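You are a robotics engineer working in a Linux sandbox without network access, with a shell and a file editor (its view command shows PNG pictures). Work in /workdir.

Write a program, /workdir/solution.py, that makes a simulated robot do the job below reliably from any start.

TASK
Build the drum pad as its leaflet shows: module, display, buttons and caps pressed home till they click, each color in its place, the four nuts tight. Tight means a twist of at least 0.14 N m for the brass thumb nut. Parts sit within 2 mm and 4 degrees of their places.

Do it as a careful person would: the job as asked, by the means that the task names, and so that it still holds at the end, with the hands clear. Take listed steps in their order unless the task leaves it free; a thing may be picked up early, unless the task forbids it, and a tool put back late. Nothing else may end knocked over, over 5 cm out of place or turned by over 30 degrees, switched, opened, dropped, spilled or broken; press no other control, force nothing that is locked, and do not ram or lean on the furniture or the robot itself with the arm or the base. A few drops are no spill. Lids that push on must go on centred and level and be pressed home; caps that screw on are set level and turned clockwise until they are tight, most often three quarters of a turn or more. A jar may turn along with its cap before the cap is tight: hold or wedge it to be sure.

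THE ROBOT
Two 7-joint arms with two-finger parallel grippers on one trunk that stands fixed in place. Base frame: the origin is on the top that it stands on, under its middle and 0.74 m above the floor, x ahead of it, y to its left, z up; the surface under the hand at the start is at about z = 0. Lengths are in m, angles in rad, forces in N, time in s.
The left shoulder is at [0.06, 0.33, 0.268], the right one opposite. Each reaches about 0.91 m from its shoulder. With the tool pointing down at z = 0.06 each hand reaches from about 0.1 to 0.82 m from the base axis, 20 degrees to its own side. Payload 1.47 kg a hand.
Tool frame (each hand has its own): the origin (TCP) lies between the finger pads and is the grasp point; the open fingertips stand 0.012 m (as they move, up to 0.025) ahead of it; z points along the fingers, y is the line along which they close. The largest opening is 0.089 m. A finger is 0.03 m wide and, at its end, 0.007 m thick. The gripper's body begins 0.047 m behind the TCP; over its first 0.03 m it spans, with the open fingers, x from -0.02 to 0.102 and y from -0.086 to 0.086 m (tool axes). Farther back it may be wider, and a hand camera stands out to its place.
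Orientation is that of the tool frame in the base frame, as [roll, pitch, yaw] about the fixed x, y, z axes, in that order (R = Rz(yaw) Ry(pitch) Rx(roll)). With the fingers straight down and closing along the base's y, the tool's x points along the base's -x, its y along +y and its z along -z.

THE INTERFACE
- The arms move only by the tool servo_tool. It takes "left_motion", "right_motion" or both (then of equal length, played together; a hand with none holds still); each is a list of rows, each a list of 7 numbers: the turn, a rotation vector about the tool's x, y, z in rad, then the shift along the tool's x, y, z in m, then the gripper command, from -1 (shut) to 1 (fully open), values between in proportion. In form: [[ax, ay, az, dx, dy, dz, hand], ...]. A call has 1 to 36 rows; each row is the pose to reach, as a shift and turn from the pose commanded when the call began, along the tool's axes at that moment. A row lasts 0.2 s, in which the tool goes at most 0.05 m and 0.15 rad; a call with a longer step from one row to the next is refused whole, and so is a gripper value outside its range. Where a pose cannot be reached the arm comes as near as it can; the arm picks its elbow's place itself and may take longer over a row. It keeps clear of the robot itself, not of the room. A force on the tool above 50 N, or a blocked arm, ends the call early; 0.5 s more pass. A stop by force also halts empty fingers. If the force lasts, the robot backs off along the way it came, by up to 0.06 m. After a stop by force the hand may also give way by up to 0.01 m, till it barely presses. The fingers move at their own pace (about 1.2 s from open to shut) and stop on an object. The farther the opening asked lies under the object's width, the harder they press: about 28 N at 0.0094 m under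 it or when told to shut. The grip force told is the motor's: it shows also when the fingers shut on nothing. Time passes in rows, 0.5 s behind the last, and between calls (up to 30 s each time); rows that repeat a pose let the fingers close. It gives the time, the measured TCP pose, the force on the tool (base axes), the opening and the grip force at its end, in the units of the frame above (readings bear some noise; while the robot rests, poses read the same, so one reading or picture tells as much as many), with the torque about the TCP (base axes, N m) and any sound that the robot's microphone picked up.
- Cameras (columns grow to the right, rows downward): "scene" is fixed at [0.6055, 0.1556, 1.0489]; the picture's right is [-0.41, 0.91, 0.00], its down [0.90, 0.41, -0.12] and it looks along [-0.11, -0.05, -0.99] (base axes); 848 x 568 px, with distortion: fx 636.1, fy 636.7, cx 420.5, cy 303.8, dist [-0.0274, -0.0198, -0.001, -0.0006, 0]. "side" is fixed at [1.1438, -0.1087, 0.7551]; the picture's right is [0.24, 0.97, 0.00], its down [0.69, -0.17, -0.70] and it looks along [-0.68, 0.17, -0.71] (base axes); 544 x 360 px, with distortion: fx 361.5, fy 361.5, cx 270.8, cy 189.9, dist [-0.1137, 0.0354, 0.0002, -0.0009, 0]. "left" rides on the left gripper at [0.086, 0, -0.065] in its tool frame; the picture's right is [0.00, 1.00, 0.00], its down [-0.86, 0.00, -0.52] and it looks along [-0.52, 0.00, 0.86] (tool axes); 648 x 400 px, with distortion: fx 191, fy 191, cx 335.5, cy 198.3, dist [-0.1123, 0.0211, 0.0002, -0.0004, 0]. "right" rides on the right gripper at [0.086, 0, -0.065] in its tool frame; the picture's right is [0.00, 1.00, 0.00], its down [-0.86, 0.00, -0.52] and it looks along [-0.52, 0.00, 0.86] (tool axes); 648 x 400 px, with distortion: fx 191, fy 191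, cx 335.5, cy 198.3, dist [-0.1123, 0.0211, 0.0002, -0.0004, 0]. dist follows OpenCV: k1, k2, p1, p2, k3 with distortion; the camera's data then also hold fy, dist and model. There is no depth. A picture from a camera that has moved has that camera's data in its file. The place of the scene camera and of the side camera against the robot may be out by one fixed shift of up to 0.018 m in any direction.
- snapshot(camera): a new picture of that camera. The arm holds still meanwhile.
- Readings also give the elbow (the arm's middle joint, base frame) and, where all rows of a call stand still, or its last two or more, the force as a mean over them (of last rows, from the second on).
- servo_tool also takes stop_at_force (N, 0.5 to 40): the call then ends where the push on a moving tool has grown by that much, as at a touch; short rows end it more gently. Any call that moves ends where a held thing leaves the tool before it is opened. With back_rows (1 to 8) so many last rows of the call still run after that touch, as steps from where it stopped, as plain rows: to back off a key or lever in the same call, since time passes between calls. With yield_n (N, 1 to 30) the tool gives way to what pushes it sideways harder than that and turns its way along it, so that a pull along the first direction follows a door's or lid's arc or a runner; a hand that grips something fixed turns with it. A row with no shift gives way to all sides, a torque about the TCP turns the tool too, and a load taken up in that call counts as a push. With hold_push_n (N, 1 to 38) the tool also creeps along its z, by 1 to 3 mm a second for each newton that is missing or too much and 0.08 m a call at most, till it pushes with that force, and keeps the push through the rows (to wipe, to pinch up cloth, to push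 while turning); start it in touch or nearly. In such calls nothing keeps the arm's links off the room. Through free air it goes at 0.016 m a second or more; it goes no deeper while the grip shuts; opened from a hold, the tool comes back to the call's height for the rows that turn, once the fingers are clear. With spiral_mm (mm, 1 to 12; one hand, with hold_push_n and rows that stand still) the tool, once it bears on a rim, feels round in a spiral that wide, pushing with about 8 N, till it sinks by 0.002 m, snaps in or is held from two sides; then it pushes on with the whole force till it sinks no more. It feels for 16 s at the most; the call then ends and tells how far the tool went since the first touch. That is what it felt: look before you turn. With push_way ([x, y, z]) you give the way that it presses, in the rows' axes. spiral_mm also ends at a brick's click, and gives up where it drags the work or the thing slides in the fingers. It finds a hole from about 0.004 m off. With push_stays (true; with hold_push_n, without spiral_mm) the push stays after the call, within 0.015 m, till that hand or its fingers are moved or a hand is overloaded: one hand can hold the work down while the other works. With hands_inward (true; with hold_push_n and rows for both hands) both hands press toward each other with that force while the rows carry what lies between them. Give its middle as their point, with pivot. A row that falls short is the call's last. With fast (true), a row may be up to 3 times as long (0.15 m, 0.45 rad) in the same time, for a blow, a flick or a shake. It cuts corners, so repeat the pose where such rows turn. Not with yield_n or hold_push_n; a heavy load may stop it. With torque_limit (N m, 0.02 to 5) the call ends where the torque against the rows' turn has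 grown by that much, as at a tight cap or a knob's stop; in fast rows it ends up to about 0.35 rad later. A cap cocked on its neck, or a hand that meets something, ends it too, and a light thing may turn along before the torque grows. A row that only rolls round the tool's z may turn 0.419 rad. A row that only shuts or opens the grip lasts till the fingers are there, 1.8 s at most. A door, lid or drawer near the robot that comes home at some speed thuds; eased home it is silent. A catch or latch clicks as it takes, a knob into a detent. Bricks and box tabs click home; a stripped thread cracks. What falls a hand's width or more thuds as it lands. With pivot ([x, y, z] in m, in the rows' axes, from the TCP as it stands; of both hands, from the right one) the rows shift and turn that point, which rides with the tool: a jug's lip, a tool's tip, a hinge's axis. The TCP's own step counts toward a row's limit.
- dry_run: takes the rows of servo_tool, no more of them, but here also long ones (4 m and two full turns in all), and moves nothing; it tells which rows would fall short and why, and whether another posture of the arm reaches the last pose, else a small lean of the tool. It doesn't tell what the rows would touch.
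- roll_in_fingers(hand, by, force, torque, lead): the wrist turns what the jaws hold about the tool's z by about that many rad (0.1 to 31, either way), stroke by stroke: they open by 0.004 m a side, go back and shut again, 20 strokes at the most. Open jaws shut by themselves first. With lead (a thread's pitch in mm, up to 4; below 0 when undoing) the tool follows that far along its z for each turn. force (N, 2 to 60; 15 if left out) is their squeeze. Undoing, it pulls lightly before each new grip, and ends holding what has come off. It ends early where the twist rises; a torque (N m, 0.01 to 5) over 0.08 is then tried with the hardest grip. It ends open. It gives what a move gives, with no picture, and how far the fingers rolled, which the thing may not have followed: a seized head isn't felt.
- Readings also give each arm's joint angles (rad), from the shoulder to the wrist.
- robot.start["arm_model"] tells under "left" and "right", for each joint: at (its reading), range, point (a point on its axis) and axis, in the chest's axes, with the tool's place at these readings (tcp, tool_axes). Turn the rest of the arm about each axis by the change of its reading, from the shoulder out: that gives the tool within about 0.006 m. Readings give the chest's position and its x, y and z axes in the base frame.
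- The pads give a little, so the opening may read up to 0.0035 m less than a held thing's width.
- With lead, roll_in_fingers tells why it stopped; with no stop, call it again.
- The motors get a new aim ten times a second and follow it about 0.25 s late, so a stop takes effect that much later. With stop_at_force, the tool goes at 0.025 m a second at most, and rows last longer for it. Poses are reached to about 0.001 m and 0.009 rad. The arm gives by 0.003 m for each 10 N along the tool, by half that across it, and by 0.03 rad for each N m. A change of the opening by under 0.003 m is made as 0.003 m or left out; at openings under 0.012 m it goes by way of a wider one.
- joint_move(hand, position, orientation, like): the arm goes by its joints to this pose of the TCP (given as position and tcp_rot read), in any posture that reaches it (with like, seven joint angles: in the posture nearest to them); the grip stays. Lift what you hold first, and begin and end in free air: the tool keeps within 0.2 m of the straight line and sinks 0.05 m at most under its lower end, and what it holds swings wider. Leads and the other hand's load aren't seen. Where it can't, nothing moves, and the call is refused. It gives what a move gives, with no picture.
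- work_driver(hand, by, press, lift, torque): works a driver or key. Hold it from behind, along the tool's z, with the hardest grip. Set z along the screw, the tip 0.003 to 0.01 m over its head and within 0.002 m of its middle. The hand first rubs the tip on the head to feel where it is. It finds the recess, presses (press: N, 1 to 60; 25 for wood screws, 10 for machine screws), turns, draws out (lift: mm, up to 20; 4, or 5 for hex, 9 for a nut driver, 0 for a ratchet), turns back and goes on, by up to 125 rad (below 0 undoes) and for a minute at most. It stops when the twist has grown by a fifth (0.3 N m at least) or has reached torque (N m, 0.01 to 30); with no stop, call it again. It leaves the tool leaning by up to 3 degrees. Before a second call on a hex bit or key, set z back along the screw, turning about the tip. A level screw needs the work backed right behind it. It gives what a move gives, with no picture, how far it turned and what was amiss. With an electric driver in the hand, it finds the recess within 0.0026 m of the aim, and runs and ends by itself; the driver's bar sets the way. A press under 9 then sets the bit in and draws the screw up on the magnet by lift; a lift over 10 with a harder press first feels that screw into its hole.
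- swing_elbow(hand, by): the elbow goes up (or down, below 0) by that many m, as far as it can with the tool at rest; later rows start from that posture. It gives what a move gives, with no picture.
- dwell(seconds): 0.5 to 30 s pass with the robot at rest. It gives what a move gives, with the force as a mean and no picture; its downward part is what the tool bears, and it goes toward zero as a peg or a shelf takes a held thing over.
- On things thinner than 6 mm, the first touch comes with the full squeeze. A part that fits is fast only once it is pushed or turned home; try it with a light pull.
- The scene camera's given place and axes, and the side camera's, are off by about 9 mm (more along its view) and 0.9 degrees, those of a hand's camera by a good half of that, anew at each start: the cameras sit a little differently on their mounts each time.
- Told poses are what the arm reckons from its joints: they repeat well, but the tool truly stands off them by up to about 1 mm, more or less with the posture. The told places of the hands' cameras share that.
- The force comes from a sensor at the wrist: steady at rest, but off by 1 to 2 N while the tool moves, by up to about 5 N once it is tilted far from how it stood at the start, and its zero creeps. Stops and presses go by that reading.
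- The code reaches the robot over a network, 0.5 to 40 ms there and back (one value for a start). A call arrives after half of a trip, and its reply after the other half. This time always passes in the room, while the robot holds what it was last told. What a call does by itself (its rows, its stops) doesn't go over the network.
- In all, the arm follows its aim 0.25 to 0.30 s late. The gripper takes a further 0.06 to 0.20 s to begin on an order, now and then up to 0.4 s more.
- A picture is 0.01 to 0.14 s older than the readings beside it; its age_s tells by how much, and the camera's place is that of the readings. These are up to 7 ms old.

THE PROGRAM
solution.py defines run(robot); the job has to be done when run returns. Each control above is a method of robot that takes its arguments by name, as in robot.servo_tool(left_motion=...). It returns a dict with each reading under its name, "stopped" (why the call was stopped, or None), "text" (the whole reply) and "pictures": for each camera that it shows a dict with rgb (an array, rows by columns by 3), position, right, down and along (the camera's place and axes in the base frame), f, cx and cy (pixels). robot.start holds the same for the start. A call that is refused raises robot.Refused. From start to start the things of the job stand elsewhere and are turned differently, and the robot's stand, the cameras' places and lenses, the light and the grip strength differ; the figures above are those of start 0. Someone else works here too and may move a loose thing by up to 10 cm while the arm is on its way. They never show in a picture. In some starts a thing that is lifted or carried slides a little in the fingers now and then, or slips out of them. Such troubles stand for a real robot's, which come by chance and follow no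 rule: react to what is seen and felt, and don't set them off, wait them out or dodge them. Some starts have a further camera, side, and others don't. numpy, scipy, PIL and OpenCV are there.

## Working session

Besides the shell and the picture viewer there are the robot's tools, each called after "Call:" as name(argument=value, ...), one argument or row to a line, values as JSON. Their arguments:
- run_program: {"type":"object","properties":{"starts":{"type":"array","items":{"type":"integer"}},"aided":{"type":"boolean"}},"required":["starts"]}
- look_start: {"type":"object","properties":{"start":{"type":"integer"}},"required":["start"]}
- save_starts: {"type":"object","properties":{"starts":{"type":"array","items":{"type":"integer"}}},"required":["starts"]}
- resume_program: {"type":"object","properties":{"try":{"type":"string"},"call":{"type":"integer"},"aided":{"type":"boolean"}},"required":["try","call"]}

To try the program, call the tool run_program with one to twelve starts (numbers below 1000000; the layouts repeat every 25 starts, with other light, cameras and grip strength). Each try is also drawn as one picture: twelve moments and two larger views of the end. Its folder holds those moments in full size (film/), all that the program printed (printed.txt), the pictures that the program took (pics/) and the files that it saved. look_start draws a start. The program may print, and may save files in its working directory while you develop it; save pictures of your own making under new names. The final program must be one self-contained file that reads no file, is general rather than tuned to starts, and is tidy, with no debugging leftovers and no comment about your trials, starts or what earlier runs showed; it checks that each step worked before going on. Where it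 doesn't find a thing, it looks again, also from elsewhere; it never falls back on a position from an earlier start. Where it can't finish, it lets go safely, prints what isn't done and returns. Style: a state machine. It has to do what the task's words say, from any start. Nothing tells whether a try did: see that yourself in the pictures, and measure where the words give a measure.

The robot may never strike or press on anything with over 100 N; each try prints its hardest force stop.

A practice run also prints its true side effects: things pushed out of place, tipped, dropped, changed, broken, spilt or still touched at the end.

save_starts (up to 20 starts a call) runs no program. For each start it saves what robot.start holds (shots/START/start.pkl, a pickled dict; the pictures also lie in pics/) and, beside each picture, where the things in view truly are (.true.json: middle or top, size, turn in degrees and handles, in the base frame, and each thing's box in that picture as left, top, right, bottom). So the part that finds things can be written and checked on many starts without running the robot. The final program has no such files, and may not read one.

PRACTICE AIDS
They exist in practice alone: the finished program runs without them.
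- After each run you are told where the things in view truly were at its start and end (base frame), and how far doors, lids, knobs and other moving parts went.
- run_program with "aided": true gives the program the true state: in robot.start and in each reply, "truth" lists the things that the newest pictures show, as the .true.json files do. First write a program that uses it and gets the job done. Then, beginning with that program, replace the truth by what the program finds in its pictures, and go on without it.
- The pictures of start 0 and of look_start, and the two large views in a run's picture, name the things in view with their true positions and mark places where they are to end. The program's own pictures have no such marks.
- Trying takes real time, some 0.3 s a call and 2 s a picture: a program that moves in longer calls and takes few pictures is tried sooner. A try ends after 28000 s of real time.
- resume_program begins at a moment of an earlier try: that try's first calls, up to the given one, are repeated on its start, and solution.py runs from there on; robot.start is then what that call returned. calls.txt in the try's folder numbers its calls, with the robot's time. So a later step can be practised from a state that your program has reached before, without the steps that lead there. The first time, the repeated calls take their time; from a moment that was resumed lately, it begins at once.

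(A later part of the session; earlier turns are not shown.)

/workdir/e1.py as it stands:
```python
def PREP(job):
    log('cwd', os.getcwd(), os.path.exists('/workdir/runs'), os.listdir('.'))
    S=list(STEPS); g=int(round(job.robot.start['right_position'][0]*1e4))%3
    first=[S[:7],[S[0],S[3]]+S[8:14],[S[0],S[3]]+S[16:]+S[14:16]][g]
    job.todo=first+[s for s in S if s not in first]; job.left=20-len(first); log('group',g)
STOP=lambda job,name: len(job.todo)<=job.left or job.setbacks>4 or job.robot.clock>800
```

Call:
run_program(
  starts=[25,27,30,34,37,29,31,35,36,38],
  aided=true,
)

```text
start 25: the program ran to its end; ended at 620 s after 373 calls; force stops 0; side effects: pad key3 is still touched; picture: runs/017_start25/film.png
truly, at the start (base frame, m): encoder board middle [0.193, 0.158, 0.045], turned 135.0 degrees; face plate middle [0.619, -0.244, 0.025], turned 135.0 degrees; controller module middle [0.569, 0.014, 0.016], turned -129.0 degrees; round display middle [0.578, -0.081, 0.019], turned -94.0 degrees; brass thumb nut middle [0.575, 0.09, 0.016], turned 166.0 degrees; brass thumb nut middle [0.673, -0.135, 0.016], turned 174.0 degrees; brass thumb nut middle [0.722, -0.038, 0.009], turned 141.0 degrees; brass thumb nut middle [0.351, 0.115, 0.016], turned 29.0 degrees; arcade button middle [0.294, 0.271, 0.023], turned 53.0 degrees; arcade button middle [0.34, 0.346, 0.018], turned 27.0 degrees; arcade button middle [0.223, 0.315, 0.028], turned 135.0 degrees; arcade button middle [0.376, 0.277, 0.023], turned 177.0 degrees; arcade button middle [0.269, 0.361, 0.028], turned 135.0 degrees; arcade button middle [0.415, 0.186, 0.023], turned -24.0 degrees; arcade button middle [0.336, 0.17, 0.023], turned -62.0 degrees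; arcade button middle [0.478, 0.154, 0.023], turned -94.0 degrees
truly, at the end (base frame, m): encoder board middle [0.441, 0.012, 0.045], turned 120.0 degrees; face plate middle [0.442, 0.012, 0.051], turned 120.0 degrees; controller module middle [0.569, 0.014, 0.016], turned -129.0 degrees; round display middle [0.578, -0.081, 0.019], turned -94.0 degrees; brass thumb nut middle [0.575, 0.09, 0.016], turned 166.0 degrees; brass thumb nut middle [0.673, -0.135, 0.016], turned 174.0 degrees; brass thumb nut middle [0.723, -0.038, 0.009], turned 141.0 degrees; brass thumb nut middle [0.352, 0.115, 0.016], turned 29.0 degrees; arcade button middle [0.292, 0.273, 0.023], turned 113.0 degrees; arcade button middle [0.34, 0.345, 0.017], turned 16.0 degrees; arcade button middle [0.223, 0.315, 0.028], turned 135.0 degrees; arcade button middle [0.449, 0.1, 0.099], turned 59.0 degrees; arcade button middle [0.269, 0.361, 0.028], turned 135.0 degrees; arcade button middle [0.414, 0.183, 0.023], turned -89.0 degrees; arcade button middle [0.473, 0.058, 0.045], turned 170.0 degrees; arcade button middle [0.498, 0.153, 0.023], turned -11.0 degrees

start 27: the program ran to its end; ended at 487 s after 312 calls; force stops 0; side effects: pad key6 is still touched; picture: runs/017_start27/film.png
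truly, at the start (base frame, m): encoder board middle [0.193, 0.087, 0.045], turned 135.0 degrees; face plate middle [0.619, -0.314, 0.025], turned 135.0 degrees; controller module middle [0.528, -0.209, 0.016], turned -133.0 degrees; round display middle [0.663, -0.045, 0.015], turned 73.0 degrees; brass thumb nut middle [0.65, -0.143, 0.016], turned 131.0 degrees; brass thumb nut middle [0.612, -0.103, 0.016], turned -19.0 degrees; brass thumb nut middle [0.454, 0.065, 0.016], turned -151.0 degrees; brass thumb nut middle [0.484, 0.168, 0.007], turned -117.0 degrees; arcade button middle [0.315, 0.107, 0.022], turned 84.0 degrees; arcade button middle [0.311, 0.248, 0.028], turned 135.0 degrees; arcade button middle [0.223, 0.244, 0.028], turned 135.0 degrees; arcade button middle [0.603, -0.013, 0.022], turned 70.0 degrees; arcade button middle [0.269, 0.29, 0.028], turned 135.0 degrees; arcade button middle [0.286, 0.201, 0.023], turned 24.0 degrees; arcade button middle [0.34, 0.046, 0.022], turned -78.0 degrees; arcade button middle [0.372, 0.183, 0.023], turned 179.0 degrees
truly, at the end (base frame, m): encoder board middle [0.43, -0.075, 0.045], turned 129.0 degrees; face plate middle [0.43, -0.074, 0.051], turned 129.0 degrees; controller module middle [0.528, -0.209, 0.016], turned -133.0 degrees; round display middle [0.663, -0.045, 0.015], turned 73.0 degrees; brass thumb nut middle [0.65, -0.143, 0.016], turned 131.0 degrees; brass thumb nut middle [0.613, -0.103, 0.016], turned -19.0 degrees; brass thumb nut middle [0.454, 0.065, 0.016], turned -151.0 degrees; brass thumb nut middle [0.484, 0.168, 0.007], turned -117.0 degrees; arcade button middle [0.315, 0.107, 0.023], turned 83.0 degrees; arcade button middle [0.311, 0.248, 0.028], turned 135.0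 degrees; arcade button middle [0.223, 0.244, 0.028], turned 135.0 degrees; arcade button middle [0.603, -0.013, 0.023], turned 71.0 degrees; arcade button middle [0.269, 0.29, 0.028], turned 135.0 degrees; arcade button middle [0.285, 0.21, 0.023], turned 88.0 degrees; arcade button middle [0.453, -0.024, 0.099], turned 145.0 degrees; arcade button middle [0.372, 0.183, 0.023], turned 179.0 degrees

start 30: the program did not end by itself; ended at 38 s after 33 calls; force stops 0; side effects: none; picture: runs/017_start30/film.png
truly, at the start (base frame, m): encoder board middle [0.448, 0.175, 0.045], turned 90.0 degrees; face plate middle [0.465, -0.41, 0.025], turned 90.0 degrees; controller module middle [0.615, -0.26, 0.016], turned -70.0 degrees; round display middle [0.623, 0.136, 0.019], turned -66.0 degrees; brass thumb nut middle [0.667, -0.22, 0.016], turned 114.0 degrees; brass thumb nut middle [0.594, -0.154, 0.016], turned -66.0 degrees; brass thumb nut middle [0.549, 0.027, 0.016], turned 137.0 degrees; brass thumb nut middle [0.619, -0.077, 0.016], turned 37.0 degrees; arcade button middle [0.636, 0.072, 0.022], turned -34.0 degrees; arcade button middle [0.617, -0.034, 0.022], turned -51.0 degrees; arcade button middle [0.58, 0.265, 0.028], turned 90.0 degrees; arcade button middle [0.477, 0.049, 0.023], turned 16.0 degrees; arcade button middle [0.658, 0.267, 0.023], turned 160.0 degrees; arcade button middle [0.614, 0.195, 0.023], turned -40.0 degrees; arcade button middle [0.556, 0.076, 0.023], turned -166.0 degrees; arcade button middle [0.686, -0.018, 0.017], turned 28.0 degrees
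truly, at the end (base frame, m): encoder board middle [0.448, 0.175, 0.045], turned 90.0 degrees; face plate middle [0.465, -0.41, 0.025], turned 90.0 degrees; controller module middle [0.615, -0.26, 0.016], turned -70.0 degrees; round display middle [0.623, 0.136, 0.019], turned -66.0 degrees; brass thumb nut middle [0.667, -0.22, 0.016], turned 114.0 degrees; brass thumb nut middle [0.594, -0.154, 0.016], turned -66.0 degrees; brass thumb nut middle [0.549, 0.027, 0.016], turned 137.0 degrees; brass thumb nut middle [0.619, -0.077, 0.016], turned 37.0 degrees; arcade button middle [0.636, 0.072, 0.022], turned -34.0 degrees; arcade button middle [0.617, -0.034, 0.022], turned -51.0 degrees; arcade button middle [0.58, 0.265, 0.028], turned 90.0 degrees; arcade button middle [0.477, 0.049, 0.023], turned 16.0 degrees; arcade button middle [0.658, 0.267, 0.023], turned 160.0 degrees; arcade button middle [0.614, 0.195, 0.023], turned -40.0 degrees; arcade button middle [0.556, 0.076, 0.023], turned -166.0 degrees; arcade button middle [0.686, -0.018, 0.017], turned 28.0 degrees

start 34: the program ran to its end; ended at 740 s after 478 calls; force stops 0; side effects: none; picture: runs/017_start34/film.png
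truly, at the start (base frame, m): encoder board middle [0.193, 0.158, 0.045], turned 135.0 degrees; face plate middle [0.619, -0.244, 0.025], turned 135.0 degrees; controller module middle [0.664, -0.019, 0.016], turned -138.0 degrees; round display middle [0.435, 0.196, 0.019], turned -59.0 degrees; brass thumb nut middle [0.657, -0.107, 0.016], turned 8.0 degrees; brass thumb nut middle [0.721, -0.073, 0.016], turned 46.0 degrees; brass thumb nut middle [0.517, 0.113, 0.016], turned 135.0 degrees; brass thumb nut middle [0.322, 0.089, 0.016], turned -149.0 degrees; arcade button middle [0.307, 0.23, 0.028], turned 135.0 degrees; arcade button middle [0.337, 0.371, 0.013], turned 60.0 degrees; arcade button middle [0.223, 0.315, 0.028], turned 135.0 degrees; arcade button middle [0.346, 0.12, 0.023], turned -76.0 degrees; arcade button middle [0.288, 0.366, 0.022], turned -23.0 degrees; arcade button middle [0.378, 0.253, 0.023], turned -18.0 degrees; arcade button middle [0.339, 0.183, 0.023], turned -41.0 degrees; arcade button middle [0.387, 0.157, 0.023], turned -10.0 degrees
truly, at the end (base frame, m): encoder board middle [0.422, -0.016, 0.045], turned 135.0 degrees; face plate middle [0.422, -0.016, 0.051], turned 135.0 degrees; controller module middle [0.665, -0.018, 0.016], turned -138.0 degrees; round display middle [0.435, 0.196, 0.019], turned -59.0 degrees; brass thumb nut middle [0.657, -0.106, 0.016], turned 8.0 degrees; brass thumb nut middle [0.721, -0.072, 0.016], turned 46.0 degrees; brass thumb nut middle [0.517, 0.113, 0.016], turned 135.0 degrees; brass thumb nut middle [0.323, 0.09, 0.016], turned -149.0 degrees; arcade button middle [0.479, -0.061, 0.045], turned 112.0 degrees; arcade button middle [0.445, -0.028, 0.045], turned -13.0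 degrees; arcade button middle [0.411, 0.006, 0.045], turned 105.0 degrees; arcade button middle [0.377, 0.04, 0.045], turned -133.0 degrees; arcade button middle [0.509, -0.032, 0.045], turned -28.0 degrees; arcade button middle [0.475, 0.002, 0.045], turned 12.0 degrees; arcade button middle [0.34, 0.183, 0.023], turned -41.0 degrees; arcade button middle [0.388, 0.157, 0.023], turned -10.0 degrees

start 37: the program ran to its end; ended at 801 s after 459 calls; force stops 0; side effects: pad key7 is still touched; picture: runs/017_start37/film.png
truly, at the start (base frame, m): encoder board middle [0.193, 0.087, 0.045], turned 135.0 degrees; face plate middle [0.619, -0.315, 0.025], turned 135.0 degrees; controller module middle [0.672, -0.053, 0.012], turned 146.0 degrees; round display middle [0.463, 0.108, 0.019], turned 95.0 degrees; brass thumb nut middle [0.646, -0.158, 0.016], turned 156.0 degrees; brass thumb nut middle [0.614, -0.115, 0.016], turned -134.0 degrees; brass thumb nut middle [0.543, 0.07, 0.01], turned -180.0 degrees; brass thumb nut middle [0.521, -0.035, 0.016], turned 96.0 degrees; arcade button middle [0.497, 0.001, 0.022], turned -16.0 degrees; arcade button middle [0.365, 0.227, 0.023], turned 52.0 degrees; arcade button middle [0.238, 0.288, 0.023], turned 136.0 degrees; arcade button middle [0.291, 0.135, 0.023], turned -56.0 degrees; arcade button middle [0.309, 0.314, 0.017], turned 42.0 degrees; arcade button middle [0.33, 0.052, 0.023], turned 180.0 degrees; arcade button middle [0.439, 0.175, 0.018], turned 60.0 degrees; arcade button middle [0.586, -0.027, 0.023], turned -107.0 degrees
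truly, at the end (base frame, m): encoder board middle [0.421, -0.088, 0.045], turned 135.0 degrees; face plate middle [0.421, -0.088, 0.051], turned 135.0 degrees; controller module middle [0.672, -0.053, 0.012], turned 145.0 degrees; round display middle [0.463, 0.108, 0.019], turned 95.0 degrees; brass thumb nut middle [0.645, -0.095, 0.016], turned 155.0 degrees; brass thumb nut middle [0.615, -0.115, 0.016], turned -134.0 degrees; brass thumb nut middle [0.542, 0.071, 0.01], turned 179.0 degrees; brass thumb nut middle [0.521, -0.034, 0.016], turned 96.0 degrees; arcade button middle [0.497, 0.002, 0.023], turned -15.0 degrees; arcade button middle [0.365, 0.227, 0.023], turned 52.0 degrees; arcade button middle [0.239, 0.288, 0.023], turned 136.0 degrees; arcade button middle [0.291, 0.135, 0.023], turned -57.0 degrees; arcade button middle [0.31, 0.312, 0.017], turned 11.0 degrees; arcade button middle [0.33, 0.052, 0.023], turned 180.0 degrees; arcade button middle [0.44, -0.036, 0.045], turned 50.0 degrees; arcade button middle [0.404, -0.001, 0.099], turned 56.0 degrees

start 29: the program ran to its end; ended at 554 s after 318 calls; force stops 0; side effects: none; picture: runs/017_start29/film.png
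truly, at the start (base frame, m): encoder board middle [0.448, 0.175, 0.045], turned 90.0 degrees; face plate middle [0.465, -0.41, 0.025], turned 90.0 degrees; controller module middle [0.63, -0.24, 0.016], turned 90.0 degrees; round display middle [0.608, -0.034, 0.019], turned -113.0 degrees; brass thumb nut middle [0.687, -0.311, 0.009], turned -86.0 degrees; brass thumb nut middle [0.574, -0.313, 0.016], turned -100.0 degrees; brass thumb nut middle [0.604, -0.141, 0.016], turned 74.0 degrees; brass thumb nut middle [0.588, -0.253, 0.016], turned -168.0 degrees; arcade button middle [0.553, 0.077, 0.023], turned 59.0 degrees; arcade button middle [0.667, 0.152, 0.022], turned 41.0 degrees; arcade button middle [0.555, 0.273, 0.023], turned 22.0 degrees; arcade button middle [0.634, 0.064, 0.023], turned -72.0 degrees; arcade button middle [0.645, 0.265, 0.028], turned 90.0 degrees; arcade button middle [0.547, 0.179, 0.023], turned 145.0 degrees; arcade button middle [0.67, -0.033, 0.022], turned 50.0 degrees; arcade button middle [0.611, 0.117, 0.023], turned -81.0 degrees
truly, at the end (base frame, m): encoder board middle [0.485, -0.109, 0.045], turned 90.0 degrees; face plate middle [0.486, -0.109, 0.051], turned 90.0 degrees; controller module middle [0.465, -0.163, 0.033], turned 89.0 degrees; round display middle [0.433, -0.109, 0.041], turned 88.0 degrees; brass thumb nut middle [0.687, -0.311, 0.009], turned -86.0 degrees; brass thumb nut middle [0.557, -0.209, 0.06], turned -106.0 degrees; brass thumb nut middle [0.557, -0.009, 0.059], turned 55.0 degrees; brass thumb nut middle [0.413, -0.009, 0.06], turned -160.0 degrees; arcade button middle [0.553, 0.077, 0.023], turned 59.0 degrees; arcade button middle [0.667, 0.152, 0.022], turned 41.0 degrees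; arcade button middle [0.555, 0.273, 0.023], turned 22.0 degrees; arcade button middle [0.634, 0.064, 0.023], turned -72.0 degrees; arcade button middle [0.645, 0.265, 0.028], turned 90.0 degrees; arcade button middle [0.547, 0.18, 0.023], turned 145.0 degrees; arcade button middle [0.672, -0.033, 0.022], turned 47.0 degrees; arcade button middle [0.611, 0.117, 0.023], turned -81.0 degrees

start 31: the program ran to its end; ended at 485 s after 311 calls; force stops 0; side effects: pad key0 is still touched; picture: runs/017_start31/film.png
truly, at the start (base frame, m): encoder board middle [0.448, 0.175, 0.045], turned 90.0 degrees; face plate middle [0.465, -0.41, 0.025], turned 90.0 degrees; controller module middle [0.633, 0.036, 0.016], turned -33.0 degrees; round display middle [0.548, -0.264, 0.019], turned -26.0 degrees; brass thumb nut middle [0.618, -0.25, 0.016], turned -4.0 degrees; brass thumb nut middle [0.626, -0.091, 0.016], turned -23.0 degrees; brass thumb nut middle [0.491, 0.035, 0.016], turned -94.0 degrees; brass thumb nut middle [0.591, -0.174, 0.016], turned 10.0 degrees; arcade button middle [0.542, 0.038, 0.023], turned -84.0 degrees; arcade button middle [0.63, 0.202, 0.023], turned -77.0 degrees; arcade button middle [0.58, 0.265, 0.028], turned 90.0 degrees; arcade button middle [0.652, 0.098, 0.023], turned -7.0 degrees; arcade button middle [0.645, 0.265, 0.028], turned 90.0 degrees; arcade button middle [0.606, -0.023, 0.023], turned 111.0 degrees; arcade button middle [0.567, 0.164, 0.023], turned 82.0 degrees; arcade button middle [0.645, 0.145, 0.028], turned 90.0 degrees
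truly, at the end (base frame, m): encoder board middle [0.485, -0.109, 0.045], turned 90.0 degrees; face plate middle [0.486, -0.109, 0.051], turned 90.0 degrees; controller module middle [0.633, 0.036, 0.016], turned -33.0 degrees; round display middle [0.548, -0.264, 0.019], turned -26.0 degrees; brass thumb nut middle [0.618, -0.25, 0.016], turned -4.0 degrees; brass thumb nut middle [0.626, -0.091, 0.016], turned -23.0 degrees; brass thumb nut middle [0.491, 0.035, 0.016], turned -94.0 degrees; brass thumb nut middle [0.591, -0.174, 0.016], turned 10.0 degrees; arcade button middle [0.536, -0.085, 0.1], turned 106.0 degrees; arcade button middle [0.633, 0.203, 0.022], turned -16.0 degrees; arcade button middle [0.58, 0.265, 0.028], turned 90.0 degrees; arcade button middle [0.652, 0.095, 0.023], turned -72.0 degrees; arcade button middle [0.645, 0.265, 0.028], turned 90.0 degrees; arcade button middle [0.603, -0.024, 0.023], turned 176.0 degrees; arcade button middle [0.564, 0.165, 0.023], turned 148.0 degrees; arcade button middle [0.645, 0.145, 0.028], turned 90.0 degrees

start 35: the program ran to its end; ended at 524 s after 339 calls; force stops 0; side effects: pad key7 is still touched; picture: runs/017_start35/film.png
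truly, at the start (base frame, m): encoder board middle [0.448, 0.275, 0.045], turned 90.0 degrees; face plate middle [0.465, -0.31, 0.025], turned 90.0 degrees; controller module middle [0.682, -0.142, 0.014], turned -158.0 degrees; round display middle [0.481, -0.153, 0.019], turned 131.0 degrees; brass thumb nut middle [0.666, -0.185, 0.016], turned -76.0 degrees; brass thumb nut middle [0.592, -0.225, 0.016], turned -169.0 degrees; brass thumb nut middle [0.603, -0.005, 0.016], turned 141.0 degrees; brass thumb nut middle [0.614, 0.093, 0.016], turned 175.0 degrees; arcade button middle [0.577, 0.207, 0.022], turned 37.0 degrees; arcade button middle [0.645, 0.305, 0.028], turned 90.0 degrees; arcade button middle [0.58, 0.365, 0.028], turned 90.0 degrees; arcade button middle [0.555, 0.137, 0.023], turned 31.0 degrees; arcade button middle [0.645, 0.365, 0.028], turned 90.0 degrees; arcade button middle [0.58, 0.305, 0.028], turned 90.0 degrees; arcade button middle [0.641, 0.159, 0.023], turned -104.0 degrees; arcade button middle [0.657, 0.063, 0.023], turned -128.0 degrees
truly, at the end (base frame, m): encoder board middle [0.486, -0.009, 0.045], turned 90.0 degrees; face plate middle [0.486, -0.009, 0.051], turned 90.0 degrees; controller module middle [0.683, -0.142, 0.014], turned -158.0 degrees; round display middle [0.481, -0.153, 0.019], turned 131.0 degrees; brass thumb nut middle [0.666, -0.185, 0.016], turned -76.0 degrees; brass thumb nut middle [0.592, -0.225, 0.016], turned -169.0 degrees; brass thumb nut middle [0.603, -0.005, 0.016], turned 141.0 degrees; brass thumb nut middle [0.614, 0.093, 0.016], turned 175.0 degrees; arcade button middle [0.536, 0.015, 0.045], turned 167.0 degrees; arcade button middle [0.645, 0.305, 0.028], turned 90.0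 degrees; arcade button middle [0.58, 0.365, 0.028], turned 90.0 degrees; arcade button middle [0.555, 0.137, 0.023], turned 31.0 degrees; arcade button middle [0.645, 0.365, 0.028], turned 90.0 degrees; arcade button middle [0.58, 0.305, 0.028], turned 90.0 degrees; arcade button middle [0.642, 0.159, 0.023], turned -104.0 degrees; arcade button middle [0.535, 0.064, 0.1], turned 78.0 degrees

start 36: the program ran to its end; ended at 804 s after 439 calls; force stops 0; side effects: none; picture: runs/017_start36/film.png
truly, at the start (base frame, m): encoder board middle [0.448, 0.175, 0.045], turned 90.0 degrees; face plate middle [0.465, -0.41, 0.025], turned 90.0 degrees; controller module middle [0.624, -0.378, 0.016], turned -73.0 degrees; round display middle [0.655, -0.086, 0.019], turned 23.0 degrees; brass thumb nut middle [0.62, -0.01, 0.016], turned 5.0 degrees; brass thumb nut middle [0.598, -0.099, 0.016], turned -72.0 degrees; brass thumb nut middle [0.528, 0.029, 0.016], turned 14.0 degrees; brass thumb nut middle [0.67, 0.027, 0.016], turned 68.0 degrees; arcade button middle [0.569, 0.154, 0.022], turned 176.0 degrees; arcade button middle [0.645, 0.205, 0.028], turned 90.0 degrees; arcade button middle [0.58, 0.265, 0.028], turned 90.0 degrees; arcade button middle [0.622, 0.059, 0.022], turned 10.0 degrees; arcade button middle [0.651, 0.26, 0.023], turned 93.0 degrees; arcade button middle [0.56, 0.21, 0.023], turned 129.0 degrees; arcade button middle [0.552, 0.072, 0.023], turned 71.0 degrees; arcade button middle [0.657, 0.106, 0.023], turned -97.0 degrees
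truly, at the end (base frame, m): encoder board middle [0.486, -0.11, 0.045], turned 90.0 degrees; face plate middle [0.486, -0.109, 0.051], turned 90.0 degrees; controller module middle [0.624, -0.378, 0.016], turned -73.0 degrees; round display middle [0.655, -0.086, 0.019], turned 23.0 degrees; brass thumb nut middle [0.62, -0.01, 0.016], turned 5.0 degrees; brass thumb nut middle [0.598, -0.099, 0.016], turned -72.0 degrees; brass thumb nut middle [0.528, 0.029, 0.016], turned 14.0 degrees; brass thumb nut middle [0.67, 0.027, 0.016], turned 68.0 degrees; arcade button middle [0.569, 0.154, 0.022], turned 176.0 degrees; arcade button middle [0.645, 0.205, 0.028], turned 90.0 degrees; arcade button middle [0.58, 0.265, 0.028], turned 90.0 degrees; arcade button middle [0.622, 0.06, 0.022], turned 10.0 degrees; arcade button middle [0.651, 0.26, 0.023], turned 93.0 degrees; arcade button middle [0.56, 0.21, 0.023], turned 129.0 degrees; arcade button middle [0.552, 0.072, 0.023], turned 71.0 degrees; arcade button middle [0.657, 0.106, 0.023], turned -97.0 degrees

start 38: the program ran to its end; ended at 160 s after 110 calls; force stops 0; side effects: pad key6 is still touched; pad leaflet is still touched; picture: runs/017_start38/film.png
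truly, at the start (base frame, m): encoder board middle [0.448, 0.075, 0.045], turned 90.0 degrees; face plate middle [0.465, -0.51, 0.025], turned 90.0 degrees; controller module middle [0.597, -0.295, 0.016], turned 89.0 degrees; round display middle [0.601, -0.095, 0.019], turned -43.0 degrees; brass thumb nut middle [0.554, -0.361, 0.016], turned -81.0 degrees; brass thumb nut middle [0.496, -0.374, 0.016], turned 96.0 degrees; brass thumb nut middle [0.606, -0.233, 0.016], turned 14.0 degrees; brass thumb nut middle [0.659, -0.345, 0.016], turned -79.0 degrees; arcade button middle [0.462, -0.063, 0.022], turned -153.0 degrees; arcade button middle [0.662, -0.19, 0.022], turned 152.0 degrees; arcade button middle [0.58, 0.165, 0.028], turned 90.0 degrees; arcade button middle [0.645, -0.015, 0.028], turned 90.0 degrees; arcade button middle [0.627, 0.18, 0.023], turned 91.0 degrees; arcade button middle [0.58, 0.105, 0.028], turned 90.0 degrees; arcade button middle [0.563, 0.019, 0.023], turned -127.0 degrees; arcade button middle [0.651, -0.074, 0.023], turned -153.0 degrees
truly, at the end (base frame, m): encoder board middle [0.485, -0.21, 0.045], turned 90.0 degrees; face plate middle [0.486, -0.209, 0.051], turned 90.0 degrees; controller module middle [0.597, -0.295, 0.016], turned 89.0 degrees; round display middle [0.601, -0.095, 0.019], turned -43.0 degrees; brass thumb nut middle [0.554, -0.361, 0.016], turned -81.0 degrees; brass thumb nut middle [0.496, -0.374, 0.016], turned 96.0 degrees; brass thumb nut middle [0.606, -0.233, 0.016], turned 14.0 degrees; brass thumb nut middle [0.659, -0.345, 0.016], turned -79.0 degrees; arcade button middle [0.462, -0.063, 0.022], turned -153.0 degrees; arcade button middle [0.662, -0.19, 0.022], turned 152.0 degrees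; arcade button middle [0.58, 0.165, 0.028], turned 90.0 degrees; arcade button middle [0.645, -0.015, 0.028], turned 90.0 degrees; arcade button middle [0.627, 0.18, 0.023], turned 91.0 degrees; arcade button middle [0.58, 0.105, 0.028], turned 90.0 degrees; arcade button middle [0.588, -0.026, 0.097], turned 129.0 degrees; arcade button middle [0.651, -0.074, 0.023], turned -153.0 degrees
```

```bash
cd /workdir; wc src/*.py dev.py e1.py; cat lg
```

```text
   208    856   6770 src/a_geometry.py
   235   1762  11801 src/b_kit.py
   225   1336  10816 src/c_view.py
   218   1198  10840 src/d_arm.py
   270   1712  12907 src/e_parts.py
   188   1136   9904 src/f_bench.py
   252   1798  14387 src/g_plan.py
   382   1726  16729 src/h_job.py
   110    775   6980 dev.py
     6     28    417 e1.py
  2094  12327 101551 total
#!/bin/bash
# lg RUN START [from_call to_call] : summary, or full lines between calls
f=$(ls -d runs/$(printf %03d $1)_start$2)/out.txt
if [ -z "$3" ]; then grep -v '^     #\|fit_edges\|^Setback' $f | sed 's/ wall [0-9]*//; s/STATE //; s/  */ /g' | cut -c1-170
else awk -v a=$3 -v b=$4 '/^     #/{n=substr($1,2)+0} n>=a&&n<=b' $f | sed "s/  */ /g; s/'//g; s/ servo//; s/stop_at_force/saf/; s/stopped: stopped in //" | cut -c1-200; fi
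```

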